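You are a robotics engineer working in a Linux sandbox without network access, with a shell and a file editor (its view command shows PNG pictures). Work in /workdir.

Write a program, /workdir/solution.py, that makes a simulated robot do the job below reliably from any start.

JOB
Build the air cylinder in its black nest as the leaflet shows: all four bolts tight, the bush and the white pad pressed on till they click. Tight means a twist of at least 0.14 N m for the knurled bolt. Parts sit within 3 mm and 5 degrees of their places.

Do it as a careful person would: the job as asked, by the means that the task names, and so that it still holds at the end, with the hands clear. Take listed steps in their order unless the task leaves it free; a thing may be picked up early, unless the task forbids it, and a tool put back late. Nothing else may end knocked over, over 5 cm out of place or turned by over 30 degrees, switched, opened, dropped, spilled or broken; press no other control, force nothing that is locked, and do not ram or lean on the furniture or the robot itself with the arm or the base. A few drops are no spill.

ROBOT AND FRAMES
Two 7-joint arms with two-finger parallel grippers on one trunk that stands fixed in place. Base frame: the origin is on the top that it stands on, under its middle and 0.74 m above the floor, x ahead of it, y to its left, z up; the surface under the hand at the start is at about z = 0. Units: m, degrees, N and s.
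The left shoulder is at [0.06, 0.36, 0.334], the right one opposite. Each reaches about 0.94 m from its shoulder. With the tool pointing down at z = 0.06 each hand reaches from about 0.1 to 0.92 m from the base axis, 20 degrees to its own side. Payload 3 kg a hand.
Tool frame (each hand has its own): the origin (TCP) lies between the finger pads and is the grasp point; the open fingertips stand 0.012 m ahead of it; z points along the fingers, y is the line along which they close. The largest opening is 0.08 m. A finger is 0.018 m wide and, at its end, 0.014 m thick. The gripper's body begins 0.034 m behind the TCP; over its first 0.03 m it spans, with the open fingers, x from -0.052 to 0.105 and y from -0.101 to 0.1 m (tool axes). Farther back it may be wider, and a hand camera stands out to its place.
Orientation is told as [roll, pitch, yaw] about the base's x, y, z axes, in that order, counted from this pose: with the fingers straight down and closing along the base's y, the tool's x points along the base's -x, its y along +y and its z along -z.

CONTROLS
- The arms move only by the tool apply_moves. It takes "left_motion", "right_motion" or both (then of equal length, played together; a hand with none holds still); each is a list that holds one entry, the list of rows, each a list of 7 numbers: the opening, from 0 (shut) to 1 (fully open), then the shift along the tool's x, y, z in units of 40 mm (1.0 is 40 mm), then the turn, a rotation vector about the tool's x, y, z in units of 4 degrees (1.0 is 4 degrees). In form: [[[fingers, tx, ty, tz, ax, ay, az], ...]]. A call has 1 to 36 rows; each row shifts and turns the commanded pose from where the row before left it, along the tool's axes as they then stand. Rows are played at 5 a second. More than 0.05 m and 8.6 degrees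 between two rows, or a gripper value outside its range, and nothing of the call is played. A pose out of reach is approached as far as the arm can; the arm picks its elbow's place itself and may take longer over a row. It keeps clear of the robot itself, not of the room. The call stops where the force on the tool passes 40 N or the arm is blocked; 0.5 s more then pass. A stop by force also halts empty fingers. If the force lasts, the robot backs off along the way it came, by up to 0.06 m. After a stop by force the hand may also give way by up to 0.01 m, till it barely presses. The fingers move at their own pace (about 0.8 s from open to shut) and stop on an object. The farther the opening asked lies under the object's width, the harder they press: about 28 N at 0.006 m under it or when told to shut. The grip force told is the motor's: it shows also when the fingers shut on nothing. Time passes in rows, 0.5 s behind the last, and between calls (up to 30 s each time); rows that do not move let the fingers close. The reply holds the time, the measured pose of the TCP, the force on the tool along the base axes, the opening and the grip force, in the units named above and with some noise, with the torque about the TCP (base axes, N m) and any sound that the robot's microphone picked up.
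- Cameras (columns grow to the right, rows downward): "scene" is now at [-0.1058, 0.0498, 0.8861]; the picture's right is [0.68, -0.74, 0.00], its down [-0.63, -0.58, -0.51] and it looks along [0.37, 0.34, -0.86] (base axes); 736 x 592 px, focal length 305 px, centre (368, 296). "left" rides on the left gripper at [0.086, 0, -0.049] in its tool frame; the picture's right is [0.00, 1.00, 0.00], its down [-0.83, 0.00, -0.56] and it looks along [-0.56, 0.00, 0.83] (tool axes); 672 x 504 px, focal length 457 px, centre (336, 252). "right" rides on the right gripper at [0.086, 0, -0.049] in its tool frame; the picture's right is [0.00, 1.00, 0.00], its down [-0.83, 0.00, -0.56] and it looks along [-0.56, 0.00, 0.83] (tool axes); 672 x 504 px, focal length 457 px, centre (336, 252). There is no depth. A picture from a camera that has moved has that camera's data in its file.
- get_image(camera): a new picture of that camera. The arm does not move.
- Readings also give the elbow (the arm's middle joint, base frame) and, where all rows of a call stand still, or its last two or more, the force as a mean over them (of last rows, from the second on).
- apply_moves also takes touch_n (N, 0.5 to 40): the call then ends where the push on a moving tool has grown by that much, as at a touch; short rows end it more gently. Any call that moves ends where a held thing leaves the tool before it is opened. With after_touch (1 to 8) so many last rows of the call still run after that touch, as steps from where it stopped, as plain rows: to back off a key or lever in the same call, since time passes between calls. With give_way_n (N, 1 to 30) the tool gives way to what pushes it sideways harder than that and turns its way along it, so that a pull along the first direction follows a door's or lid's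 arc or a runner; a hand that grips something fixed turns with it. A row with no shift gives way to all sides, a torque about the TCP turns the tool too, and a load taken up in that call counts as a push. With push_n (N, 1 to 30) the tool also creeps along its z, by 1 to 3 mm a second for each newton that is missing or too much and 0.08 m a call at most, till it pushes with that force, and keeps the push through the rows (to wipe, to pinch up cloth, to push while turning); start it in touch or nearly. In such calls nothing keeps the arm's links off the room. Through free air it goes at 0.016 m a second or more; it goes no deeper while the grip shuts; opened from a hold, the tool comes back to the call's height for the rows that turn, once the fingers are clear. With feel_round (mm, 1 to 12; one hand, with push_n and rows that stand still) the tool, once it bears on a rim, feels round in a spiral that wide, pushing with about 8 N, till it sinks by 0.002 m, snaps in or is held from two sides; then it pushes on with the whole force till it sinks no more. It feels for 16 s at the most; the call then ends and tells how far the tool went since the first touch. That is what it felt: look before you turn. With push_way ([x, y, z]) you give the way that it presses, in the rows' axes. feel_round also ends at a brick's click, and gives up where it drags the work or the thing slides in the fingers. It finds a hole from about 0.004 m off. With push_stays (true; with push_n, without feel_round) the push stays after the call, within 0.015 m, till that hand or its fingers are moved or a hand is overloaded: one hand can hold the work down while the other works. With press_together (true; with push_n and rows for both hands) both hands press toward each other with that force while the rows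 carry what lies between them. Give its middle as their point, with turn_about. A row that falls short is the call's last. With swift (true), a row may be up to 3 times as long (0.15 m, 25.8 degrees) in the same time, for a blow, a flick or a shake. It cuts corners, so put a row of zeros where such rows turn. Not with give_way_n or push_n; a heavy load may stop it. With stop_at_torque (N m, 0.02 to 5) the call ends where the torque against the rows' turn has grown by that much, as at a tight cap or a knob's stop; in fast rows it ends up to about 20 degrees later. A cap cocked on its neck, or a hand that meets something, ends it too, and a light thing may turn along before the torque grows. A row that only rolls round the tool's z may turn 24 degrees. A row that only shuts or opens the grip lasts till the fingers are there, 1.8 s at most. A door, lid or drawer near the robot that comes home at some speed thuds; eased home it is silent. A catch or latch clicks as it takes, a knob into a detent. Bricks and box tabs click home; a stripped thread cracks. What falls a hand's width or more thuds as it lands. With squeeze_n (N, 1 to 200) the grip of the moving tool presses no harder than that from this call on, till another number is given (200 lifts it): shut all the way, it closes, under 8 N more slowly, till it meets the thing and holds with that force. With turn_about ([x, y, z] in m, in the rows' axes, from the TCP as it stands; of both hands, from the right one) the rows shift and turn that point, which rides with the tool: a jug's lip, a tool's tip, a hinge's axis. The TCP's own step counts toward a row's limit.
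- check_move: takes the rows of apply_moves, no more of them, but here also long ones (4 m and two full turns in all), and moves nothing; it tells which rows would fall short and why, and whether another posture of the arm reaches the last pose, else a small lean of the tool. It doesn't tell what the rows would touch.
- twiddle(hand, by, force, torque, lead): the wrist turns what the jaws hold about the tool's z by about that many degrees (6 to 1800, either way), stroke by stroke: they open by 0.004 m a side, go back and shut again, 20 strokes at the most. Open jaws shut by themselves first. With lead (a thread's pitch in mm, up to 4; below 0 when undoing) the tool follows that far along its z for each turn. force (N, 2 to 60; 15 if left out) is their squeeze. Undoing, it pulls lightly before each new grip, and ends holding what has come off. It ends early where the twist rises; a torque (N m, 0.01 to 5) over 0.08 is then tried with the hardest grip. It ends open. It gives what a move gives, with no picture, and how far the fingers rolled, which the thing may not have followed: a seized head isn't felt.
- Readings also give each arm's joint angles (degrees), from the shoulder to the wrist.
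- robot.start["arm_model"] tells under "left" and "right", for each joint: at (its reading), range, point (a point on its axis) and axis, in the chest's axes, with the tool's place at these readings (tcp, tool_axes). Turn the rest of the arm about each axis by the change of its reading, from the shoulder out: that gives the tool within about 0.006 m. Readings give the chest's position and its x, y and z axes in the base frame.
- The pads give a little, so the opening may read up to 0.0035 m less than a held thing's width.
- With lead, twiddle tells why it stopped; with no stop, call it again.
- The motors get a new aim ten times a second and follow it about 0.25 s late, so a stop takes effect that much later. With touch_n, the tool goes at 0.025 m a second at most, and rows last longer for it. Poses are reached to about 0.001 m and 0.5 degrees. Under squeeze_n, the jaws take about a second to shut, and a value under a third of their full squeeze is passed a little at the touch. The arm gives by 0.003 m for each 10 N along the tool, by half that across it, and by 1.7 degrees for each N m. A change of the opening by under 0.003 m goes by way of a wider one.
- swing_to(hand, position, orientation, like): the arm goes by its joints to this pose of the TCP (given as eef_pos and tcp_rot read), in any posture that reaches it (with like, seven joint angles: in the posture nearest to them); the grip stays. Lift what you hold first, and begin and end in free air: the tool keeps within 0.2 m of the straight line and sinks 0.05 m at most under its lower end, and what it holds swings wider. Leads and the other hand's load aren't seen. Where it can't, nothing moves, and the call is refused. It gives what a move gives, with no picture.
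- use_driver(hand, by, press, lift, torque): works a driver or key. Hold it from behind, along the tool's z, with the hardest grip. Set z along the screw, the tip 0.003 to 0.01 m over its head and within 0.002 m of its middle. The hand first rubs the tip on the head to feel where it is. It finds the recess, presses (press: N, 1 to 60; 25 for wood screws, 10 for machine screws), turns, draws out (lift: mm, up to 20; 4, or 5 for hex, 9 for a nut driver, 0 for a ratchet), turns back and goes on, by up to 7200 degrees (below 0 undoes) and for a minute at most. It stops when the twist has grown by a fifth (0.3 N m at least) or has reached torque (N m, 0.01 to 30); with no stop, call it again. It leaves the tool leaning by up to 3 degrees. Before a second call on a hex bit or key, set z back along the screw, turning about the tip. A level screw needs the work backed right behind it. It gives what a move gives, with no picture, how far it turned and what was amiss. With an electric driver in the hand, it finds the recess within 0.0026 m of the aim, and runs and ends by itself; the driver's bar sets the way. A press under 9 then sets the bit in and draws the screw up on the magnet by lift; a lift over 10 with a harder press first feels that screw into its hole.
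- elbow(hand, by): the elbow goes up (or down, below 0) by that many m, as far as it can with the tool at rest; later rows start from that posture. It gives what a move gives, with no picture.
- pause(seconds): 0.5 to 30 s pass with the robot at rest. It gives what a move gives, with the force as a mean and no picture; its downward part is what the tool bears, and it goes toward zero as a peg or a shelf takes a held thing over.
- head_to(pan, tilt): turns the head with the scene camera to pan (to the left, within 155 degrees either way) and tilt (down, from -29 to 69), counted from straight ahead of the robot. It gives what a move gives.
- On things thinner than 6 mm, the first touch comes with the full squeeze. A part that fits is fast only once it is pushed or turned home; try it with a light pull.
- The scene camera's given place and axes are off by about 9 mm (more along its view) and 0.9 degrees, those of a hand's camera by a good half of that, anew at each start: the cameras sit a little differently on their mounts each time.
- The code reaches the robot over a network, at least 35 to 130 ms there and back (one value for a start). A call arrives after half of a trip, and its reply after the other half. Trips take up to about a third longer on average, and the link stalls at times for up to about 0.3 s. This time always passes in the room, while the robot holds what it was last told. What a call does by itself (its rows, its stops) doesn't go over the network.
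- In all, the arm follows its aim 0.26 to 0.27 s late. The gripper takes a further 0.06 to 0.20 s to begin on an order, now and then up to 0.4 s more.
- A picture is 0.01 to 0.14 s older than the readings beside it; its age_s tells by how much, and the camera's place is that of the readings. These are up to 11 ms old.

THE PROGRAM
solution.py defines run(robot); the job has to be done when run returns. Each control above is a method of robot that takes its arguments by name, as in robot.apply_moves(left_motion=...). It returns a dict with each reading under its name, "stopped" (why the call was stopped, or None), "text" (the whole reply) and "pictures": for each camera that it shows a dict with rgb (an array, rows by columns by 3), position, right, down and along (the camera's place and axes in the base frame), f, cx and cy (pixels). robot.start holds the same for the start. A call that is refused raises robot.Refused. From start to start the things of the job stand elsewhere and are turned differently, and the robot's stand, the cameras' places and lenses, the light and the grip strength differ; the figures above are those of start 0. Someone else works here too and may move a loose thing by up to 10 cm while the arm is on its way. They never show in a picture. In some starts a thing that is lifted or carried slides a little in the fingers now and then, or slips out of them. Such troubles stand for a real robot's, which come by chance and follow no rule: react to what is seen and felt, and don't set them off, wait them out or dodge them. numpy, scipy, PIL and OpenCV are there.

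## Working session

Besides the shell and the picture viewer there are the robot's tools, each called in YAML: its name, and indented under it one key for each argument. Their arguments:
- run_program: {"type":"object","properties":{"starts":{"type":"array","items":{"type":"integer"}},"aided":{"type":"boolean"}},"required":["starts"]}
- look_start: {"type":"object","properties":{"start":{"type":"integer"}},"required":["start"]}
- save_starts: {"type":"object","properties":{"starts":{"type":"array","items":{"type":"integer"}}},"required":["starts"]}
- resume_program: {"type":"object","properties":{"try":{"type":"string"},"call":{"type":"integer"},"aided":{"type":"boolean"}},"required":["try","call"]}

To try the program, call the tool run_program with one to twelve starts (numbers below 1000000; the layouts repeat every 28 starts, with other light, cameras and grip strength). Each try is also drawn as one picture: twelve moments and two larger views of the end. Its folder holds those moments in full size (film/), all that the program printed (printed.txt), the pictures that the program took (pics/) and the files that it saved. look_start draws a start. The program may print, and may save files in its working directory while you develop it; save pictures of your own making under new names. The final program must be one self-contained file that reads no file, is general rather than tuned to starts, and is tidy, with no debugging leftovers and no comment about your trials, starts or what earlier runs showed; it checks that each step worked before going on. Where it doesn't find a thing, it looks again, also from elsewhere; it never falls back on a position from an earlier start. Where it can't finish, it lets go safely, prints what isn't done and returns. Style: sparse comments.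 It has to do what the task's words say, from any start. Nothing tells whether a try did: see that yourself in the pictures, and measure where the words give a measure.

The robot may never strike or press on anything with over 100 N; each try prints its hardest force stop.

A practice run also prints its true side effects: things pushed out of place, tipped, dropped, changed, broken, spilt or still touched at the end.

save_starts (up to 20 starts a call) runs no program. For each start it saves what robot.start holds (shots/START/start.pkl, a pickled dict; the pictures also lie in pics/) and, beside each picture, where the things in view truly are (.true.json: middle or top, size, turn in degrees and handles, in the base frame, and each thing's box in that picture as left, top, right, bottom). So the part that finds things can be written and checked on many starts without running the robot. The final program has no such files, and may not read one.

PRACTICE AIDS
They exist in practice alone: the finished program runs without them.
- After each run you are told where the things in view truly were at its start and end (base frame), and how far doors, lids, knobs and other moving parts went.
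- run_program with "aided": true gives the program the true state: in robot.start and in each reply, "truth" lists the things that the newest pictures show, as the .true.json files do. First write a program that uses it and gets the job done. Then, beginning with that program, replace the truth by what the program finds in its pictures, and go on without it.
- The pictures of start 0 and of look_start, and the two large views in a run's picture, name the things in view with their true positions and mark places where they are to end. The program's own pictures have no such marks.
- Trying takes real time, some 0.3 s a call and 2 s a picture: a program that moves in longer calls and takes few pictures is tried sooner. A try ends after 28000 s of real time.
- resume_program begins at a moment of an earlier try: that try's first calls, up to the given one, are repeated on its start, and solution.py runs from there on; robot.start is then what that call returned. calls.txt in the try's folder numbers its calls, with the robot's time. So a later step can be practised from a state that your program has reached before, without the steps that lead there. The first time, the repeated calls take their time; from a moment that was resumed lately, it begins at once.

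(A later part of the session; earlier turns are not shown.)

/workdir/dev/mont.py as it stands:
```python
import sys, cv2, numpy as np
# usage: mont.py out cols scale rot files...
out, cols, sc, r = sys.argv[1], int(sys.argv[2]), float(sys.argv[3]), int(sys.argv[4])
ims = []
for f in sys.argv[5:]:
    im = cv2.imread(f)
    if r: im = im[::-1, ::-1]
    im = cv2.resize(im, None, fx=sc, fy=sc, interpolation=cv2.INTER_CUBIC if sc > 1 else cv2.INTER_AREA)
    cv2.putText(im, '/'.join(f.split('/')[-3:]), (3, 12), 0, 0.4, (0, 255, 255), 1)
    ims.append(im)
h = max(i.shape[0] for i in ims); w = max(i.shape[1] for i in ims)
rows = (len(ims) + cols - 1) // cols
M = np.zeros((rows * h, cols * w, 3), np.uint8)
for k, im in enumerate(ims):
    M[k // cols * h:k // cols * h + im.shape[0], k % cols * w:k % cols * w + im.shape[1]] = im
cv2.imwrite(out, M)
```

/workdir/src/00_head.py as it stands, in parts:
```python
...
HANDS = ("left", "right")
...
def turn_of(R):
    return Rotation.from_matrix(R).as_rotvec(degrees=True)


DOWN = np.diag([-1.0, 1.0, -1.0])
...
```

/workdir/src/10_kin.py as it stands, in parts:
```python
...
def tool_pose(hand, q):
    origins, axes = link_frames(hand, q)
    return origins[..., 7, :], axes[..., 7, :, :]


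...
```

run_program:
  starts: [123,125,126,127,128,129,130,132,133,134,135,136]
  aided: true

```text
start 123: the program ran to its end; ended at 67 s after 60 calls; force stops 0; side effects: none; picture: runs/015_start123/film.png
truly, at the start (base frame, m): rear head middle [0.333, 0.558, 0.012], turned 102.0 degrees; magnet ring middle [0.347, 0.466, 0.005], turned -10.0 degrees; return spring middle [0.373, 0.265, 0.02], turned -52.0 degrees; front head middle [0.427, 0.487, 0.011], turned -101.0 degrees; wiper ring middle [0.164, 0.265, 0.005], turned -148.0 degrees; guide bush middle [0.432, 0.172, 0.011], turned -97.0 degrees; clamp pad middle [0.417, 0.09, 0.011], turned 15.0 degrees; knurled bolt middle [0.273, 0.229, 0.067], turned 86.0 degrees; knurled bolt middle [0.269, 0.184, 0.067], turned 86.0 degrees; knurled bolt middle [0.266, 0.139, 0.067], turned 86.0 degrees; knurled bolt middle [0.264, 0.093, 0.067], turned 86.0 degrees; leaflet middle [0.577, 0.38, 0.133], turned -90.0 degrees; spark guard middle [0.36, -0.007, 0.029], turned -86.0 degrees; leaflet middle [0.584, -0.31, 0.133], turned -90.0 degrees; end stop middle [0.3, -0.025, 0.018], turned 90.0 degrees; bolt block middle [0.268, 0.161, 0.028], turned -94.0 degrees
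truly, at the end (base frame, m): rear head middle [0.333, 0.558, 0.012], turned 102.0 degrees; cushion ring middle [0.166, 0.399, 0.005], turned -140.0 degrees; cylinder barrel middle [0.163, 0.465, 0.035], turned 152.0 degrees; piston middle [0.211, 0.559, 0.056], turned -79.0 degrees; magnet ring middle [0.347, 0.466, 0.005], turned -10.0 degrees; return spring middle [0.373, 0.265, 0.02], turned -52.0 degrees; front head middle [0.427, 0.487, 0.011], turned -101.0 degrees; wiper ring middle [0.164, 0.265, 0.005], turned -148.0 degrees; guide bush middle [0.432, 0.172, 0.011], turned -97.0 degrees; clamp pad middle [0.417, 0.09, 0.011], turned 15.0 degrees; knurled bolt middle [0.273, 0.229, 0.067], turned 86.0 degrees; knurled bolt middle [0.269, 0.184, 0.067], turned 86.0 degrees; knurled bolt middle [0.266, 0.139, 0.067], turned 86.0 degrees; knurled bolt middle [0.264, 0.093, 0.067], turned 86.0 degrees; bolt block middle [0.268, 0.161, 0.028], turned -94.0 degrees; spark guard middle [0.36, -0.007, 0.029], turned -86.0 degrees

start 125: the program ran to its end; ended at 66 s after 61 calls; force stops 0; side effects: none; picture: runs/015_start125/film.png
truly, at the start (base frame, m): rear head middle [0.42, 0.372, 0.012], turned -94.0 degrees; cushion ring middle [0.154, 0.228, 0.005], turned -127.0 degrees; cylinder barrel middle [0.32, 0.471, 0.035], turned 124.0 degrees; front head middle [0.284, 0.083, 0.011], turned 133.0 degrees; guide bush middle [0.367, -0.045, 0.011], turned -108.0 degrees; clamp pad middle [0.152, 0.142, 0.011], turned -141.0 degrees; knurled bolt middle [0.382, 0.152, 0.067], turned 112.0 degrees; knurled bolt middle [0.399, 0.109, 0.067], turned 112.0 degrees; knurled bolt middle [0.416, 0.067, 0.067], turned 112.0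 degrees; knurled bolt middle [0.434, 0.025, 0.067], turned 112.0 degrees; bolt block middle [0.408, 0.088, 0.028], turned -68.0 degrees; leaflet middle [0.593, 0.279, 0.133], turned -90.0 degrees; spark guard middle [0.36, -0.107, 0.029], turned -86.0 degrees; end stop middle [0.3, -0.125, 0.018], turned 90.0 degrees
truly, at the end (base frame, m): rear head middle [0.42, 0.372, 0.012], turned -94.0 degrees; cushion ring middle [0.154, 0.228, 0.005], turned -127.0 degrees; cylinder barrel middle [0.32, 0.471, 0.035], turned 124.0 degrees; piston middle [0.243, 0.378, 0.056], turned -177.0 degrees; magnet ring middle [0.142, 0.436, 0.005], turned 60.0 degrees; return spring middle [0.243, 0.514, 0.02], turned -161.0 degrees; front head middle [0.284, 0.083, 0.011], turned 133.0 degrees; wiper ring middle [0.196, 0.158, 0.005], turned 173.0 degrees; guide bush middle [0.367, -0.045, 0.011], turned -108.0 degrees; clamp pad middle [0.152, 0.142, 0.011], turned -141.0 degrees; knurled bolt middle [0.382, 0.152, 0.067], turned 112.0 degrees; knurled bolt middle [0.399, 0.109, 0.067], turned 112.0 degrees; knurled bolt middle [0.416, 0.067, 0.067], turned 112.0 degrees; knurled bolt middle [0.434, 0.025, 0.067], turned 112.0 degrees; bolt block middle [0.408, 0.088, 0.028], turned -68.0 degrees; leaflet middle [0.593, 0.279, 0.133], turned -90.0 degrees

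start 126: the program ran to its end; ended at 64 s after 60 calls; force stops 0; side effects: none; picture: runs/015_start126/film.png
truly, at the start (base frame, m): rear head middle [0.418, 0.525, 0.012], turned -49.0 degrees; cushion ring middle [0.462, 0.275, 0.005], turned 15.0 degrees; cylinder barrel middle [0.226, 0.11, 0.035], turned 149.0 degrees; piston middle [0.428, 0.422, 0.056], turned -142.0 degrees; magnet ring middle [0.173, 0.336, 0.005], turned 93.0 degrees; return spring middle [0.372, 0.404, 0.02], turned 38.0 degrees; front head middle [0.167, 0.227, 0.011], turned -172.0 degrees; wiper ring middle [0.375, 0.354, 0.005], turned 20.0 degrees; guide bush middle [0.299, 0.393, 0.011], turned 140.0 degrees; clamp pad middle [0.445, -0.042, 0.011], turned 147.0 degrees; knurled bolt middle [0.451, 0.169, 0.067], turned 81.0 degrees; knurled bolt middle [0.443, 0.124, 0.067], turned 81.0 degrees; knurled bolt middle [0.436, 0.079, 0.067], turned 81.0 degrees; knurled bolt middle [0.43, 0.034, 0.067], turned 81.0 degrees; bolt block middle [0.439, 0.101, 0.028], turned -99.0 degrees; spark guard middle [0.36, -0.107, 0.029], turned -86.0 degrees
truly, at the end (base frame, m): rear head middle [0.418, 0.525, 0.012], turned -49.0 degrees; cushion ring middle [0.462, 0.275, 0.005], turned 15.0 degrees; cylinder barrel middle [0.226, 0.11, 0.035], turned 149.0 degrees; piston middle [0.428, 0.422, 0.056], turned -142.0 degrees; magnet ring middle [0.173, 0.336, 0.005], turned 93.0 degrees; return spring middle [0.372, 0.404, 0.02], turned 38.0 degrees; front head middle [0.167, 0.227, 0.011], turned -172.0 degrees; wiper ring middle [0.375, 0.354, 0.005], turned 20.0 degrees; guide bush middle [0.299, 0.393, 0.011], turned 140.0 degrees; clamp pad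 middle [0.445, -0.042, 0.011], turned 147.0 degrees; knurled bolt middle [0.451, 0.169, 0.067], turned 81.0 degrees; knurled bolt middle [0.443, 0.124, 0.067], turned 81.0 degrees; knurled bolt middle [0.436, 0.079, 0.067], turned 81.0 degrees; knurled bolt middle [0.43, 0.034, 0.067], turned 81.0 degrees; bolt block middle [0.439, 0.101, 0.028], turned -99.0 degrees; leaflet middle [0.596, 0.306, 0.133], turned -90.0 degrees

start 127: the program ran to its end; ended at 65 s after 59 calls; force stops 0; side effects: none; picture: runs/015_start127/film.png
truly, at the start (base frame, m): rear head middle [0.44, 0.389, 0.012], turned -107.0 degrees; cushion ring middle [0.337, 0.559, 0.005], turned -158.0 degrees; cylinder barrel middle [0.241, 0.258, 0.035], turned -52.0 degrees; piston middle [0.393, 0.594, 0.056], turned -110.0 degrees; front head middle [0.262, 0.583, 0.011], turned 177.0 degrees; wiper ring middle [0.33, 0.496, 0.005], turned -89.0 degrees; guide bush middle [0.54, 0.146, 0.011], turned -90.0 degrees; clamp pad middle [0.248, 0.183, 0.011], turned 59.0 degrees; knurled bolt middle [0.443, 0.267, 0.067], turned 90.0 degrees; knurled bolt middle [0.443, 0.221, 0.067], turned 90.0 degrees; knurled bolt middle [0.443, 0.176, 0.067], turned 90.0 degrees; knurled bolt middle [0.445, 0.13, 0.067], turned 90.0 degrees; bolt block middle [0.443, 0.198, 0.028], turned -90.0 degrees; leaflet middle [0.597, 0.405, 0.133], turned -90.0 degrees; spark guard middle [0.36, -0.007, 0.029], turned -86.0 degrees; end stop middle [0.3, -0.025, 0.018], turned 90.0 degrees
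truly, at the end (base frame, m): rear head middle [0.44, 0.389, 0.012], turned -107.0 degrees; cushion ring middle [0.337, 0.559, 0.005], turned -158.0 degrees; cylinder barrel middle [0.241, 0.258, 0.035], turned -52.0 degrees; piston middle [0.393, 0.594, 0.056], turned -110.0 degrees; magnet ring middle [0.205, 0.356, 0.005], turned 178.0 degrees; return spring middle [0.227, 0.412, 0.02], turned -28.0 degrees; front head middle [0.262, 0.583, 0.011], turned 177.0 degrees; wiper ring middle [0.33, 0.496, 0.005], turned -89.0 degrees; guide bush middle [0.54, 0.146, 0.011], turned -90.0 degrees; clamp pad middle [0.248, 0.183, 0.011], turned 59.0 degrees; knurled bolt middle [0.443, 0.267, 0.067], turned 90.0 degrees; knurled bolt middle [0.443, 0.221, 0.067], turned 90.0 degrees; knurled bolt middle [0.443, 0.176, 0.067], turned 90.0 degrees; knurled bolt middle [0.445, 0.13, 0.067], turned 90.0 degrees; bolt block middle [0.443, 0.198, 0.028], turned -90.0 degrees; spark guard middle [0.36, -0.007, 0.029], turned -86.0 degrees

start 128: the program ran to its end; ended at 68 s after 59 calls; force stops 0; side effects: none; picture: runs/015_start128/film.png
truly, at the start (base frame, m): rear head middle [0.389, 0.438, 0.012], turned 176.0 degrees; piston middle [0.446, 0.261, 0.056], turned -63.0 degrees; return spring middle [0.287, 0.397, 0.02], turned 100.0 degrees; front head middle [0.128, 0.041, 0.011], turned 1.0 degrees; wiper ring middle [0.51, 0.062, 0.005], turned 11.0 degrees; guide bush middle [0.291, 0.121, 0.011], turned -143.0 degrees; clamp pad middle [0.452, 0.002, 0.011], turned 1.0 degrees; knurled bolt middle [0.422, 0.187, 0.067], turned 79.0 degrees; knurled bolt middle [0.412, 0.142, 0.067], turned 79.0 degrees; knurled bolt middle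 [0.404, 0.098, 0.067], turned 79.0 degrees; knurled bolt middle [0.396, 0.053, 0.067], turned 79.0 degrees; leaflet middle [0.591, 0.307, 0.133], turned -92.0 degrees; bolt block middle [0.408, 0.12, 0.028], turned -101.0 degrees; spark guard middle [0.36, -0.107, 0.029], turned -86.0 degrees
truly, at the end (base frame, m): rear head middle [0.389, 0.438, 0.012], turned 176.0 degrees; cushion ring middle [0.24, 0.507, 0.005], turned -105.0 degrees; cylinder barrel middle [0.196, 0.401, 0.035], turned 50.0 degrees; piston middle [0.446, 0.261, 0.056], turned -63.0 degrees; magnet ring middle [0.105, 0.484, 0.005], turned 156.0 degrees; return spring middle [0.287, 0.397, 0.02], turned 100.0 degrees; front head middle [0.128, 0.041, 0.011], turned 1.0 degrees; wiper ring middle [0.51, 0.062, 0.005], turned 11.0 degrees; guide bush middle [0.291, 0.121, 0.011], turned -143.0 degrees; clamp pad middle [0.452, 0.002, 0.011], turned 1.0 degrees; knurled bolt middle [0.422, 0.187, 0.067], turned 79.0 degrees; knurled bolt middle [0.412, 0.142, 0.067], turned 79.0 degrees; knurled bolt middle [0.404, 0.098, 0.067], turned 79.0 degrees; knurled bolt middle [0.396, 0.053, 0.067], turned 79.0 degrees; bolt block middle [0.408, 0.12, 0.028], turned -101.0 degrees; leaflet middle [0.591, 0.307, 0.133], turned -92.0 degrees

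start 129: the program ran to its end; ended at 66 s after 60 calls; force stops 0; side effects: none; picture: runs/015_start129/film.png
truly, at the start (base frame, m): rear head middle [0.257, 0.528, 0.012], turned -141.0 degrees; cylinder barrel middle [0.24, 0.181, 0.035], turned 31.0 degrees; piston middle [0.23, 0.294, 0.056], turned 161.0 degrees; magnet ring middle [0.364, 0.374, 0.005], turned -76.0 degrees; front head middle [0.129, 0.174, 0.011], turned 79.0 degrees; wiper ring middle [0.261, 0.035, 0.005], turned -174.0 degrees; guide bush middle [0.229, 0.085, 0.011], turned 135.0 degrees; clamp pad middle [0.232, 0.24, 0.011], turned -43.0 degrees; knurled bolt middle [0.428, 0.252, 0.067], turned 76.0 degrees; knurled bolt middle [0.416, 0.207, 0.067], turned 76.0 degrees; knurled bolt middle [0.405, 0.163, 0.067], turned 76.0 degrees; knurled bolt middle [0.395, 0.119, 0.067], turned 76.0 degrees; leaflet middle [0.581, 0.281, 0.133], turned -92.0 degrees; bolt block middle [0.41, 0.185, 0.028], turned -104.0 degrees; spark guard middle [0.36, -0.107, 0.029], turned -86.0 degrees
truly, at the end (base frame, m): rear head middle [0.257, 0.528, 0.012], turned -141.0 degrees; cushion ring middle [0.162, 0.479, 0.005], turned -10.0 degrees; cylinder barrel middle [0.24, 0.181, 0.035], turned 31.0 degrees; piston middle [0.23, 0.294, 0.056], turned 161.0 degrees; magnet ring middle [0.364, 0.374, 0.005], turned -76.0 degrees; return spring middle [0.191, 0.36, 0.02], turned -98.0 degrees; front head middle [0.129, 0.174, 0.011], turned 79.0 degrees; wiper ring middle [0.261, 0.035, 0.005], turned -174.0 degrees; guide bush middle [0.229, 0.085, 0.011], turned 135.0 degrees; clamp pad middle [0.232, 0.24, 0.011], turned -43.0 degrees; knurled bolt middle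 [0.428, 0.252, 0.067], turned 76.0 degrees; knurled bolt middle [0.416, 0.207, 0.067], turned 76.0 degrees; knurled bolt middle [0.405, 0.163, 0.067], turned 76.0 degrees; knurled bolt middle [0.395, 0.119, 0.067], turned 76.0 degrees; bolt block middle [0.41, 0.185, 0.028], turned -104.0 degrees; leaflet middle [0.581, 0.281, 0.133], turned -92.0 degrees

start 130: the program ran to its end; ended at 63 s after 57 calls; force stops 0; side effects: none; picture: runs/015_start130/film.png
truly, at the start (base frame, m): rear head middle [0.405, 0.521, 0.012], turned 68.0 degrees; cylinder barrel middle [0.231, 0.208, 0.035], turned -137.0 degrees; piston middle [0.434, 0.262, 0.056], turned 178.0 degrees; return spring middle [0.323, 0.519, 0.02], turned -166.0 degrees; front head middle [0.143, 0.212, 0.011], turned -66.0 degrees; wiper ring middle [0.2, 0.035, 0.005], turned 33.0 degrees; guide bush middle [0.198, 0.111, 0.011], turned 80.0 degrees; clamp pad middle [0.535, 0.049, 0.011], turned 164.0 degrees; knurled bolt middle [0.348, 0.174, 0.067], turned 83.0 degrees; knurled bolt middle [0.342, 0.128, 0.067], turned 83.0 degrees; knurled bolt middle [0.336, 0.083, 0.067], turned 83.0 degrees; knurled bolt middle [0.332, 0.038, 0.067], turned 83.0 degrees; spark guard middle [0.36, -0.057, 0.029], turned -86.0 degrees; bolt block middle [0.339, 0.106, 0.028], turned -97.0 degrees; leaflet middle [0.579, 0.357, 0.133], turned -86.0 degrees; end stop middle [0.3, -0.075, 0.018], turned 90.0 degrees
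truly, at the end (base frame, m): rear head middle [0.405, 0.521, 0.012], turned 68.0 degrees; cushion ring middle [0.224, 0.436, 0.005], turned -148.0 degrees; cylinder barrel middle [0.231, 0.208, 0.035], turned -137.0 degrees; piston middle [0.434, 0.262, 0.056], turned 178.0 degrees; magnet ring middle [0.291, 0.415, 0.005], turned 130.0 degrees; return spring middle [0.323, 0.519, 0.02], turned -166.0 degrees; front head middle [0.143, 0.212, 0.011], turned -66.0 degrees; wiper ring middle [0.2, 0.035, 0.005], turned 33.0 degrees; guide bush middle [0.198, 0.111, 0.011], turned 80.0 degrees; clamp pad middle [0.535, 0.049, 0.011], turned 164.0 degrees; knurled bolt middle [0.348, 0.174, 0.067], turned 83.0 degrees; knurled bolt middle [0.342, 0.128, 0.067], turned 83.0 degrees; knurled bolt middle [0.336, 0.083, 0.067], turned 83.0 degrees; knurled bolt middle [0.332, 0.038, 0.067], turned 83.0 degrees; bolt block middle [0.339, 0.106, 0.028], turned -97.0 degrees; spark guard middle [0.36, -0.057, 0.029], turned -86.0 degrees

start 132: the program ran to its end; ended at 66 s after 60 calls; force stops 0; side effects: none; picture: runs/015_start132/film.png
truly, at the start (base frame, m): rear head middle [0.362, 0.61, 0.012], turned -67.0 degrees; cushion ring middle [0.282, 0.323, 0.005], turned 174.0 degrees; piston middle [0.403, 0.702, 0.056], turned -103.0 degrees; magnet ring middle [0.451, 0.381, 0.005], turned 178.0 degrees; return spring middle [0.42, 0.531, 0.02], turned 93.0 degrees; wiper ring middle [0.271, 0.235, 0.005], turned 70.0 degrees; clamp pad middle [0.434, 0.455, 0.011], turned -21.0 degrees; knurled bolt middle [0.4, 0.359, 0.067], turned 90.0 degrees; knurled bolt middle [0.4, 0.313, 0.067], turned 90.0 degrees; knurled bolt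 middle [0.4, 0.268, 0.067], turned 90.0 degrees; knurled bolt middle [0.401, 0.222, 0.067], turned 90.0 degrees; leaflet middle [0.592, 0.507, 0.133], turned -89.0 degrees; bolt block middle [0.4, 0.29, 0.028], turned -90.0 degrees; spark guard middle [0.36, 0.093, 0.029], turned -86.0 degrees; leaflet middle [0.584, -0.21, 0.133], turned -90.0 degrees; end stop middle [0.3, 0.075, 0.018], turned 90.0 degrees
truly, at the end (base frame, m): rear head middle [0.362, 0.61, 0.012], turned -67.0 degrees; cushion ring middle [0.282, 0.323, 0.005], turned 174.0 degrees; cylinder barrel middle [0.279, 0.733, 0.035], turned -129.0 degrees; piston middle [0.403, 0.702, 0.056], turned -103.0 degrees; magnet ring middle [0.451, 0.381, 0.005], turned 178.0 degrees; return spring middle [0.42, 0.531, 0.02], turned 93.0 degrees; front head middle [0.142, 0.529, 0.011], turned -134.0 degrees; wiper ring middle [0.271, 0.235, 0.005], turned 70.0 degrees; guide bush middle [0.224, 0.36, 0.011], turned 171.0 degrees; clamp pad middle [0.434, 0.455, 0.011], turned -21.0 degrees; knurled bolt middle [0.4, 0.359, 0.067], turned 90.0 degrees; knurled bolt middle [0.4, 0.313, 0.067], turned 90.0 degrees; knurled bolt middle [0.4, 0.268, 0.067], turned 90.0 degrees; knurled bolt middle [0.401, 0.222, 0.067], turned 90.0 degrees; spark guard middle [0.36, 0.093, 0.029], turned -86.0 degrees; end stop middle [0.3, 0.075, 0.018], turned 90.0 degrees

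start 133: the program ran to its end; ended at 66 s after 61 calls; force stops 0; side effects: none; picture: runs/015_start133/film.png
truly, at the start (base frame, m): cushion ring middle [0.245, 0.399, 0.005], turned 171.0 degrees; cylinder barrel middle [0.482, 0.218, 0.035], turned -104.0 degrees; piston middle [0.215, 0.687, 0.056], turned -137.0 degrees; magnet ring middle [0.306, 0.628, 0.005], turned -8.0 degrees; return spring middle [0.36, 0.615, 0.02], turned 58.0 degrees; front head middle [0.438, 0.566, 0.011], turned -170.0 degrees; guide bush middle [0.296, 0.312, 0.011], turned -83.0 degrees; clamp pad middle [0.274, 0.206, 0.011], turned 169.0 degrees; knurled bolt middle [0.407, 0.342, 0.067], turned 85.0 degrees; knurled bolt middle [0.402, 0.297, 0.067], turned 85.0 degrees; knurled bolt middle [0.398, 0.252, 0.067], turned 85.0 degrees; knurled bolt middle [0.394, 0.206, 0.067], turned 85.0 degrees; spark guard middle [0.36, 0.093, 0.029], turned -86.0 degrees; leaflet middle [0.584, -0.21, 0.133], turned -90.0 degrees; end stop middle [0.3, 0.075, 0.018], turned 90.0 degrees; bolt block middle [0.4, 0.274, 0.028], turned -95.0 degrees
truly, at the end (base frame, m): rear head middle [0.185, 0.549, 0.012], turned -65.0 degrees; cushion ring middle [0.245, 0.399, 0.005], turned 171.0 degrees; cylinder barrel middle [0.482, 0.218, 0.035], turned -104.0 degrees; piston middle [0.215, 0.687, 0.056], turned -137.0 degrees; magnet ring middle [0.306, 0.628, 0.005], turned -8.0 degrees; return spring middle [0.36, 0.615, 0.02], turned 58.0 degrees; front head middle [0.438, 0.566, 0.011], turned -170.0 degrees; wiper ring middle [0.225, 0.465, 0.005], turned -90.0 degrees; guide bush middle [0.296, 0.312, 0.011], turned -83.0 degrees; clamp pad middle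 [0.274, 0.206, 0.011], turned 169.0 degrees; knurled bolt middle [0.407, 0.342, 0.067], turned 85.0 degrees; knurled bolt middle [0.402, 0.297, 0.067], turned 85.0 degrees; knurled bolt middle [0.398, 0.252, 0.067], turned 85.0 degrees; knurled bolt middle [0.394, 0.206, 0.067], turned 85.0 degrees; spark guard middle [0.36, 0.093, 0.029], turned -86.0 degrees; end stop middle [0.3, 0.075, 0.018], turned 90.0 degrees

start 134: the program ran to its end; ended at 66 s after 60 calls; force stops 0; side effects: none; picture: runs/015_start134/film.png
truly, at the start (base frame, m): rear head middle [0.438, 0.434, 0.012], turned -32.0 degrees; cushion ring middle [0.401, 0.73, 0.005], turned 179.0 degrees; return spring middle [0.398, 0.599, 0.02], turned 154.0 degrees; front head middle [0.308, 0.625, 0.011], turned -125.0 degrees; guide bush middle [0.351, 0.369, 0.011], turned 13.0 degrees; clamp pad middle [0.393, 0.536, 0.011], turned 27.0 degrees; knurled bolt middle [0.407, 0.319, 0.067], turned 100.0 degrees; knurled bolt middle [0.414, 0.274, 0.067], turned 100.0 degrees; knurled bolt middle [0.422, 0.229, 0.067], turned 100.0 degrees; knurled bolt middle [0.431, 0.185, 0.067], turned 100.0 degrees; leaflet middle [0.594, 0.505, 0.133], turned -90.0 degrees; bolt block middle [0.418, 0.251, 0.028], turned -80.0 degrees; spark guard middle [0.36, 0.093, 0.029], turned -86.0 degrees; end stop middle [0.3, 0.075, 0.018], turned 90.0 degrees; leaflet middle [0.584, -0.21, 0.133], turned -90.0 degrees
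truly, at the end (base frame, m): rear head middle [0.438, 0.434, 0.012], turned -32.0 degrees; cushion ring middle [0.401, 0.73, 0.005], turned 179.0 degrees; cylinder barrel middle [0.192, 0.451, 0.035], turned -96.0 degrees; piston middle [0.258, 0.706, 0.056], turned -132.0 degrees; magnet ring middle [0.115, 0.514, 0.005], turned -58.0 degrees; return spring middle [0.398, 0.599, 0.02], turned 154.0 degrees; front head middle [0.308, 0.625, 0.011], turned -125.0 degrees; wiper ring middle [0.322, 0.292, 0.005], turned 12.0 degrees; guide bush middle [0.351, 0.369, 0.011], turned 13.0 degrees; clamp pad middle [0.393, 0.536, 0.011], turned 27.0 degrees; knurled bolt middle [0.407, 0.319, 0.067], turned 100.0 degrees; knurled bolt middle [0.414, 0.274, 0.067], turned 100.0 degrees; knurled bolt middle [0.422, 0.229, 0.067], turned 100.0 degrees; knurled bolt middle [0.431, 0.185, 0.067], turned 100.0 degrees; spark guard middle [0.36, 0.093, 0.029], turned -86.0 degrees; end stop middle [0.3, 0.075, 0.018], turned 90.0 degrees

start 135: the program ran to its end; ended at 64 s after 60 calls; force stops 0; side effects: none; picture: runs/015_start135/film.png
truly, at the start (base frame, m): rear head middle [0.295, 0.516, 0.012], turned -37.0 degrees; cylinder barrel middle [0.308, 0.647, 0.035], turned 92.0 degrees; piston middle [0.413, 0.638, 0.056], turned 22.0 degrees; magnet ring middle [0.203, 0.29, 0.005], turned 145.0 degrees; front head middle [0.413, 0.491, 0.011], turned -136.0 degrees; wiper ring middle [0.425, 0.342, 0.005], turned -166.0 degrees; guide bush middle [0.406, 0.109, 0.011], turned -127.0 degrees; clamp pad middle [0.204, 0.216, 0.011], turned -40.0 degrees; knurled bolt middle [0.31, 0.266, 0.067], turned 97.0 degrees; knurled bolt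 middle [0.315, 0.221, 0.067], turned 97.0 degrees; knurled bolt middle [0.32, 0.176, 0.067], turned 97.0 degrees; knurled bolt middle [0.326, 0.131, 0.067], turned 97.0 degrees; leaflet middle [0.581, 0.403, 0.133], turned -89.0 degrees; spark guard middle [0.36, -0.007, 0.029], turned -86.0 degrees; bolt block middle [0.317, 0.198, 0.028], turned -83.0 degrees; end stop middle [0.3, -0.025, 0.018], turned 90.0 degrees
truly, at the end (base frame, m): rear head middle [0.295, 0.516, 0.012], turned -37.0 degrees; cushion ring middle [0.211, 0.43, 0.005], turned -136.0 degrees; cylinder barrel middle [0.308, 0.647, 0.035], turned 92.0 degrees; piston middle [0.413, 0.638, 0.056], turned 22.0 degrees; magnet ring middle [0.203, 0.29, 0.005], turned 145.0 degrees; front head middle [0.413, 0.491, 0.011], turned -136.0 degrees; wiper ring middle [0.425, 0.342, 0.005], turned -166.0 degrees; guide bush middle [0.406, 0.109, 0.011], turned -127.0 degrees; clamp pad middle [0.204, 0.216, 0.011], turned -40.0 degrees; knurled bolt middle [0.31, 0.266, 0.067], turned 97.0 degrees; knurled bolt middle [0.315, 0.221, 0.067], turned 97.0 degrees; knurled bolt middle [0.32, 0.176, 0.067], turned 97.0 degrees; knurled bolt middle [0.326, 0.131, 0.067], turned 97.0 degrees; bolt block middle [0.317, 0.198, 0.028], turned -83.0 degrees; spark guard middle [0.36, -0.007, 0.029], turned -86.0 degrees; end stop middle [0.3, -0.025, 0.018], turned 90.0 degrees

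start 136: the program ran to its end; ended at 58 s after 56 calls; force stops 0; side effects: none; picture: runs/015_start136/film.png
truly, at the start (base frame, m): rear head middle [0.214, 0.321, 0.012], turned -176.0 degrees; cushion ring middle [0.248, 0.183, 0.005], turned -3.0 degrees; piston middle [0.351, 0.578, 0.056], turned 174.0 degrees; front head middle [0.356, 0.483, 0.011], turned 8.0 degrees; clamp pad middle [0.457, 0.414, 0.011], turned 38.0 degrees; knurled bolt middle [0.378, 0.229, 0.067], turned 106.0 degrees; knurled bolt middle [0.39, 0.185, 0.067], turned 106.0 degrees; knurled bolt middle [0.403, 0.142, 0.067], turned 106.0 degrees; knurled bolt middle [0.417, 0.099, 0.067], turned 106.0 degrees; leaflet middle [0.584, -0.31, 0.133], turned -90.0 degrees; thumb nut middle [0.355, -0.398, 0.01], turned 90.0 degrees; thumb nut middle [0.355, -0.46, 0.01], turned 90.0 degrees; leaflet middle [0.594, 0.405, 0.133], turned -90.0 degrees; clamp collar middle [0.29, -0.397, 0.005], turned 90.0 degrees; clamp collar middle [0.29, -0.449, 0.005], turned 90.0 degrees; strap clamp middle [0.214, -0.394, 0.005], turned -92.0 degrees
truly, at the end (base frame, m): rear head middle [0.214, 0.321, 0.012], turned -176.0 degrees; cushion ring middle [0.248, 0.183, 0.005], turned -3.0 degrees; cylinder barrel middle [0.092, 0.47, 0.035], turned -158.0 degrees; piston middle [0.351, 0.578, 0.056], turned 174.0 degrees; magnet ring middle [0.175, 0.54, 0.005], turned -94.0 degrees; return spring middle [0.247, 0.609, 0.02], turned -82.0 degrees; front head middle [0.356, 0.483, 0.011], turned 8.0 degrees; wiper ring middle [0.237, 0.404, 0.005], turned 118.0 degrees; guide bush middle [0.193, 0.473, 0.011], turned 70.0 degrees; clamp pad middle [0.457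, 0.414, 0.011], turned 38.0 degrees; knurled bolt middle [0.378, 0.229, 0.067], turned 106.0 degrees; knurled bolt middle [0.39, 0.185, 0.067], turned 106.0 degrees; knurled bolt middle [0.403, 0.142, 0.067], turned 106.0 degrees; knurled bolt middle [0.417, 0.099, 0.067], turned 106.0 degrees; bolt block middle [0.397, 0.164, 0.028], turned -74.0 degrees; spark guard middle [0.36, -0.007, 0.029], turned -86.0 degrees
```

run_program:
  starts: [137,139]
  aided: true

```text
start 137: the program ran to its end; ended at 64 s after 60 calls; force stops 0; side effects: none; picture: runs/016_start137/film.png
truly, at the start (base frame, m): rear head middle [0.218, 0.401, 0.012], turned 175.0 degrees; cushion ring middle [0.438, 0.355, 0.005], turned 147.0 degrees; cylinder barrel middle [0.402, 0.166, 0.035], turned 88.0 degrees; piston middle [0.245, 0.251, 0.056], turned 180.0 degrees; magnet ring middle [0.35, 0.516, 0.005], turned 55.0 degrees; return spring middle [0.286, 0.51, 0.02], turned 148.0 degrees; front head middle [0.187, 0.139, 0.011], turned 177.0 degrees; wiper ring middle [0.465, 0.074, 0.005], turned 62.0 degrees; guide bush middle [0.386, 0.328, 0.011], turned -62.0 degrees; clamp pad middle [0.525, 0.023, 0.011], turned 49.0 degrees; knurled bolt middle [0.325, 0.099, 0.067], turned 124.0 degrees; knurled bolt middle [0.35, 0.06, 0.067], turned 124.0 degrees; knurled bolt middle [0.376, 0.023, 0.067], turned 124.0 degrees; knurled bolt middle [0.402, -0.014, 0.067], turned 124.0 degrees; leaflet middle [0.594, 0.305, 0.133], turned -90.0 degrees; bolt block middle [0.363, 0.042, 0.028], turned -56.0 degrees
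truly, at the end (base frame, m): rear head middle [0.218, 0.401, 0.012], turned 175.0 degrees; cushion ring middle [0.438, 0.355, 0.005], turned 147.0 degrees; cylinder barrel middle [0.402, 0.166, 0.035], turned 88.0 degrees; piston middle [0.245, 0.251, 0.056], turned 180.0 degrees; magnet ring middle [0.35, 0.516, 0.005], turned 55.0 degrees; return spring middle [0.286, 0.51, 0.02], turned 148.0 degrees; front head middle [0.187, 0.139, 0.011], turned 177.0 degrees; wiper ring middle [0.465, 0.074, 0.005], turned 62.0 degrees; guide bush middle [0.386, 0.328, 0.011], turned -62.0 degrees; clamp pad middle [0.525, 0.023, 0.011], turned 49.0 degrees; knurled bolt middle [0.325, 0.099, 0.067], turned 124.0 degrees; knurled bolt middle [0.35, 0.06, 0.067], turned 124.0 degrees; knurled bolt middle [0.376, 0.023, 0.067], turned 124.0 degrees; knurled bolt middle [0.402, -0.014, 0.067], turned 124.0 degrees; bolt block middle [0.363, 0.042, 0.028], turned -56.0 degrees; leaflet middle [0.594, 0.305, 0.133], turned -90.0 degrees

start 139: the program ran to its end; ended at 68 s after 64 calls; force stops 0; side effects: none; picture: runs/016_start139/film.png
truly, at the start (base frame, m): rear head middle [0.227, 0.677, 0.012], turned 29.0 degrees; cushion ring middle [0.395, 0.746, 0.005], turned -75.0 degrees; cylinder barrel middle [0.381, 0.588, 0.035], turned 111.0 degrees; piston middle [0.312, 0.74, 0.056], turned 157.0 degrees; magnet ring middle [0.23, 0.479, 0.005], turned 111.0 degrees; front head middle [0.424, 0.482, 0.011], turned 144.0 degrees; wiper ring middle [0.442, 0.192, 0.005], turned -98.0 degrees; clamp pad middle [0.148, 0.584, 0.011], turned -115.0 degrees; knurled bolt middle [0.361, 0.296, 0.067], turned 69.0 degrees; knurled bolt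 middle [0.345, 0.253, 0.067], turned 69.0 degrees; knurled bolt middle [0.329, 0.211, 0.067], turned 69.0 degrees; knurled bolt middle [0.314, 0.168, 0.067], turned 69.0 degrees; spark guard middle [0.36, 0.093, 0.029], turned -86.0 degrees; leaflet middle [0.584, -0.21, 0.133], turned -90.0 degrees; end stop middle [0.3, 0.075, 0.018], turned 90.0 degrees; bolt block middle [0.337, 0.232, 0.028], turned -111.0 degrees
truly, at the end (base frame, m): rear head middle [0.227, 0.677, 0.012], turned 29.0 degrees; cushion ring middle [0.395, 0.746, 0.005], turned -75.0 degrees; cylinder barrel middle [0.381, 0.588, 0.035], turned 111.0 degrees; piston middle [0.312, 0.74, 0.056], turned 157.0 degrees; magnet ring middle [0.23, 0.479, 0.005], turned 111.0 degrees; return spring middle [0.231, 0.283, 0.02], turned 108.0 degrees; front head middle [0.424, 0.482, 0.011], turned 144.0 degrees; wiper ring middle [0.442, 0.192, 0.005], turned -98.0 degrees; guide bush middle [0.246, 0.221, 0.011], turned -131.0 degrees; clamp pad middle [0.148, 0.584, 0.011], turned -115.0 degrees; knurled bolt middle [0.361, 0.296, 0.067], turned 69.0 degrees; knurled bolt middle [0.345, 0.253, 0.067], turned 69.0 degrees; knurled bolt middle [0.329, 0.211, 0.067], turned 69.0 degrees; knurled bolt middle [0.314, 0.168, 0.067], turned 69.0 degrees; spark guard middle [0.36, 0.093, 0.029], turned -86.0 degrees; bolt block middle [0.337, 0.232, 0.028], turned -111.0 degrees
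```

```bash
cd /workdir && mkdir -p data && for f in runs/01[3-6]_start*/survey.pkl; do n=$(echo $f | sed 's/.*start\([0-9]*\).*/\1/'); ln -sf ../$f data/s$((n-112)).pkl; done; ls data | wc -l; grep -l -E "refused|no p" runs/01[3-6]*/log.txt; df -h . | tail -1; python dev/mont.py /tmp/a.png 3 0.8 1 $(ls runs/015_start136/pics/*left.png | tail -6)
```

```text
28
/dev/vda        252G  2.4G   79G   3% /
```

View /tmp/a.png

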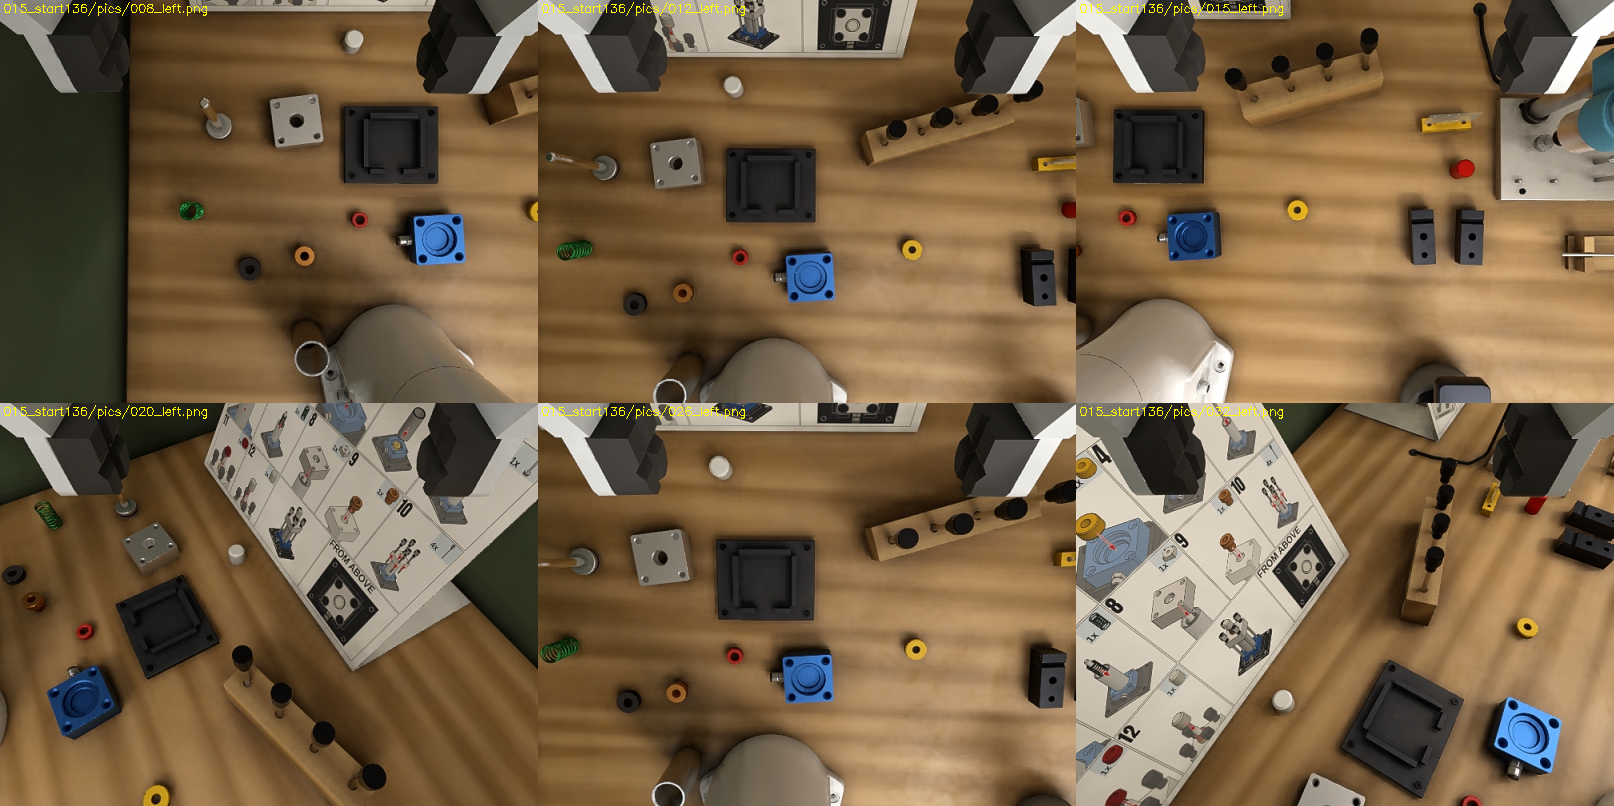

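```bash
cd /workdir
python - <<'E'
import pickle, numpy as np
np.set_printoptions(suppress=True, precision=6)
exec(open('src/00_head.py').read())
for n in (0,5,9):
    st, S = pickle.load(open(f'data/s{n}.pkl','rb'))
    h,p,t,r = S[0]
    if n==0: print({k:v for k,v in p.items() if k!='rgb'}, r)
    out=[]
    for h,p,t,r in S:
        R = Rotation.from_euler('xyz', r[h+'_tcp_rot'], degrees=True).as_matrix()@DOWN
        Rc = np.array([p['right'],p['down'],p['along']]).T
        out.append(np.r_[(np.array(p['position'])-r[h+'_eef_pos'])@R*1000, turn_of(R.T@Rc), p['f']])
    out=np.array(out); print(out[:6].mean(0).round(2), out[6:].mean(0).round(2), out.std(0).round(2))
E
```

```text
{'position': array([0.2484, 0.6166, 0.4606]), 'right': array([0.003 , 1.    , 0.0017]), 'down': array([ 1.    , -0.0031,  0.0079]), 'along': array([ 0.0079,  0.0017, -1.    ]), 'f': 457.4, 'cx': 336.0, 'cy': 252.0, 'age_s': 0.029} {'left_eef_pos': [0.2929, 0.6172, 0.3714], 'left_tcp_rot': [0.1, 33.7, 0.0], 'left_force': [-0.3, -0.7, -0.2], 'left_mean force': [0.19, -0.01, 0.03], 'left_ft_torque': [0.02, -0.01, 0.03], 'left_width': 0.0801, 'left_finger_force': 0.0, 'left_joint angles': [-35.8, -20.1, -0.2, 133.2, -19.3, 94.9, -32.9], 'left_elbow': [0.0338, 0.344, 0.6575]}
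[ 86.5   -0.57 -49.47 -26.79 -26.77  87.17 457.4 ] [ 86.02  -0.66 -48.93 -26.81 -26.78  87.14 457.4 ] [0.48 0.23 0.32 0.04 0.05 0.03 0.  ]
[ 86.74   0.02 -49.22 -26.82 -26.8   87.06 457.4 ] [ 86.42  -0.13 -48.63 -26.77 -26.8   87.05 457.4 ] [0.24 0.35 0.37 0.03 0.04 0.04 0.  ]
[ 86.27  -0.32 -49.27 -26.72 -26.8   86.94 457.4 ] [ 85.93  -0.53 -48.92 -26.74 -26.78  86.95 457.4 ] [0.3  0.23 0.22 0.05 0.06 0.04 0.  ]
```

```bash
cd /workdir && ls runs/005_start0/ | tr '\n' ' '; python - <<'E'
import pickle, glob, cv2, numpy as np
pics = [pickle.load(open(f, 'rb'))['pictures']['left'] for f in sorted(glob.glob('runs/005_start0/a*.pkl'))]
im = np.hstack([pics[i]['rgb'][::-1, ::-1] for i in (14, 18)])
im = (255*(im/255)**0.6).astype(np.uint8)
cv2.imwrite('/tmp/a.png', im[..., ::-1])
E
```

```text
a00.pkl a01.pkl a02.pkl a03.pkl a04.pkl a05.pkl a06.pkl a07.pkl a08.pkl a09.pkl a10.pkl a11.pkl a12.pkl a13.pkl a14.pkl a15.pkl a16.pkl a17.pkl a18.pkl a19.pkl a20.pkl calls.txt film film.png g0.0.pkl g0.25.pkl g0.5.pkl pics printed.txt solution.py 
```

View /tmp/a.png

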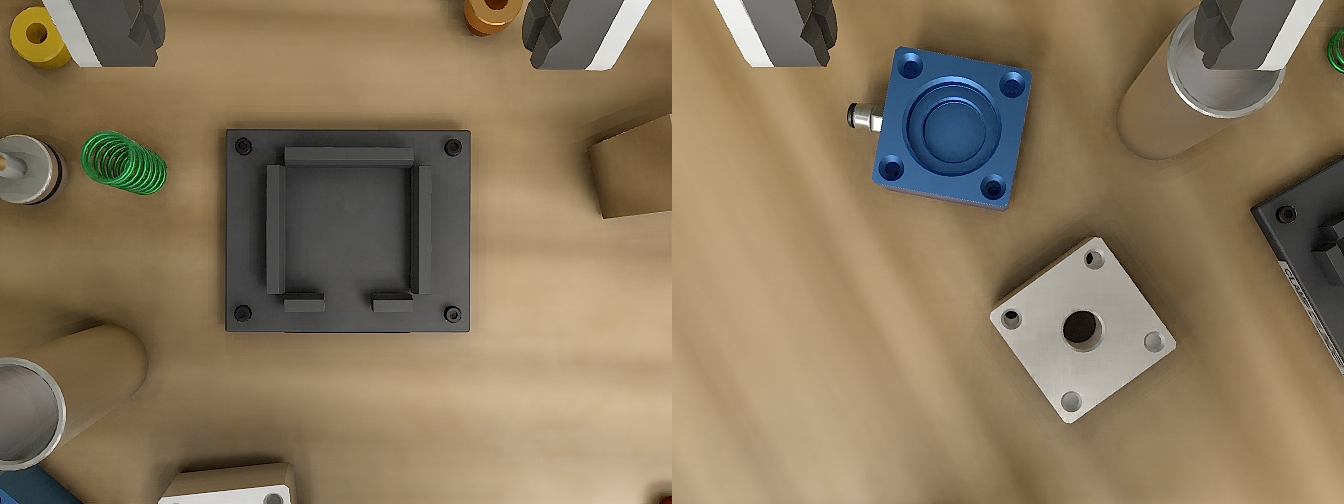

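```bash
cd /workdir && python - <<'E'
import pickle, numpy as np
np.set_printoptions(suppress=True, precision=2, linewidth=150)
exec(open('src/00_head.py').read()); exec(open('src/10_kin.py').read())
for n in (0,5,9,12):
    st, S = pickle.load(open(f'data/s{n}.pkl','rb'))
    for hand in HANDS:
        A=[];b=[];b2=[]
        for h,p,t,r in [(hand,st['pictures'][hand],0,st)]+S:
            if h!=hand: continue
            R = Rotation.from_euler('xyz', r[h+'_tcp_rot'], degrees=True).as_matrix()@DOWN
            d=(np.array(p['position'])-r[h+'_eef_pos'])*1000
            fk=tool_pose(h,np.array(r[h+'_joint angles']))
            if n==0: print(d@R, (fk[0]-r[h+'_eef_pos'])*1000, np.round(r[h+'_eef_pos'],2), r[h+'_tcp_rot'])
            A.append(np.c_[R,np.eye(3)]); b.append(d)
        A=np.vstack(A);b=np.hstack(b);x=np.linalg.lstsq(A,b,rcond=None)[0]
        print(n,hand,x,(A@x-b).std().round(2))
E
```

```text
[ 86.3  -0.9 -49.6] [ 0.15 -0.6  -0.21] [0.44 0.5  0.37] [0.0, 0.0, 0.0]
[ 86.51  -0.51 -49.52] [ 0.42 -0.39 -0.19] [0.29 0.62 0.37] [0.1, 33.7, 0.0]
[ 86.72  -0.52 -49.61] [-0.17 -0.05 -0.19] [0.34 0.37 0.39] [0.0, 34.1, 0.1]
[ 86.58  -1.15 -49.51] [ 0.24  0.04 -0.13] [0.29 0.12 0.39] [0.0, 33.8, 0.2]
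[ 86.97  -0.27 -49.62] [-0.08 -0.18 -0.05] [0.38 0.29 0.36] [-0.1, 5.2, 60.0]
[ 86.7   -0.48 -49.04] [ 0.28 -0.04  0.27] [0.4  0.42 0.35] [-0.1, 44.0, -0.2]
[ 85.54  -0.49 -49.54] [0.07 0.03 0.18] [0.38 0.51 0.36] [0.2, 5.0, -60.1]
0 left [ 86.13   0.06 -48.93  -0.14  -0.79   0.68] 0.16
[ 85.8  -0.8 -49. ] [ 0.31 -0.52  0.32] [0.56 0.05 0.34] [0.0, 0.0, 0.0]
[ 85.91  -0.79 -48.87] [-0.13 -0.1  -0.37] [ 0.32 -0.3   0.41] [-0.2, 33.8, 0.1]
[ 86.19  -0.64 -49.19] [0.05 0.42 0.62] [ 0.29 -0.06  0.39] [0.1, 33.9, 0.1]
[ 85.97  -0.9  -48.95] [ 0.86 -0.26  0.48] [0.36 0.2  0.39] [0.2, 33.8, 0.3]
[ 85.38  -0.63 -48.86] [-0.14  0.51  0.53] [0.4  0.17 0.36] [-0.1, 5.2, -40.1]
[ 86.06  -0.64 -48.89] [ 0.44 -0.32  0.74] [0.4  0.11 0.35] [0.1, 43.9, 19.8]
[ 86.64  -0.37 -48.83] [ 0.67 -0.39  0.3 ] [0.37 0.13 0.36] [-0.1, 5.0, 70.0]
0 right [ 85.95  -0.04 -48.83   0.08  -0.73   0.13] 0.1
5 left [ 86.09   0.06 -48.99  -0.6   -0.09   0.53] 0.13
5 right [ 86.05   0.11 -48.95  -0.54  -0.36  -0.12] 0.1
9 left [ 86.06  -0.01 -48.91  -0.03  -0.45   0.4 ] 0.14
9 right [ 85.94  -0.07 -48.77   0.11  -0.49   0.12] 0.14
12 left [ 86.03  -0.14 -48.63   0.53   0.48   0.73] 0.14
12 right [ 86.06   0.01 -49.12   0.27   0.56  -0.25] 0.13
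```

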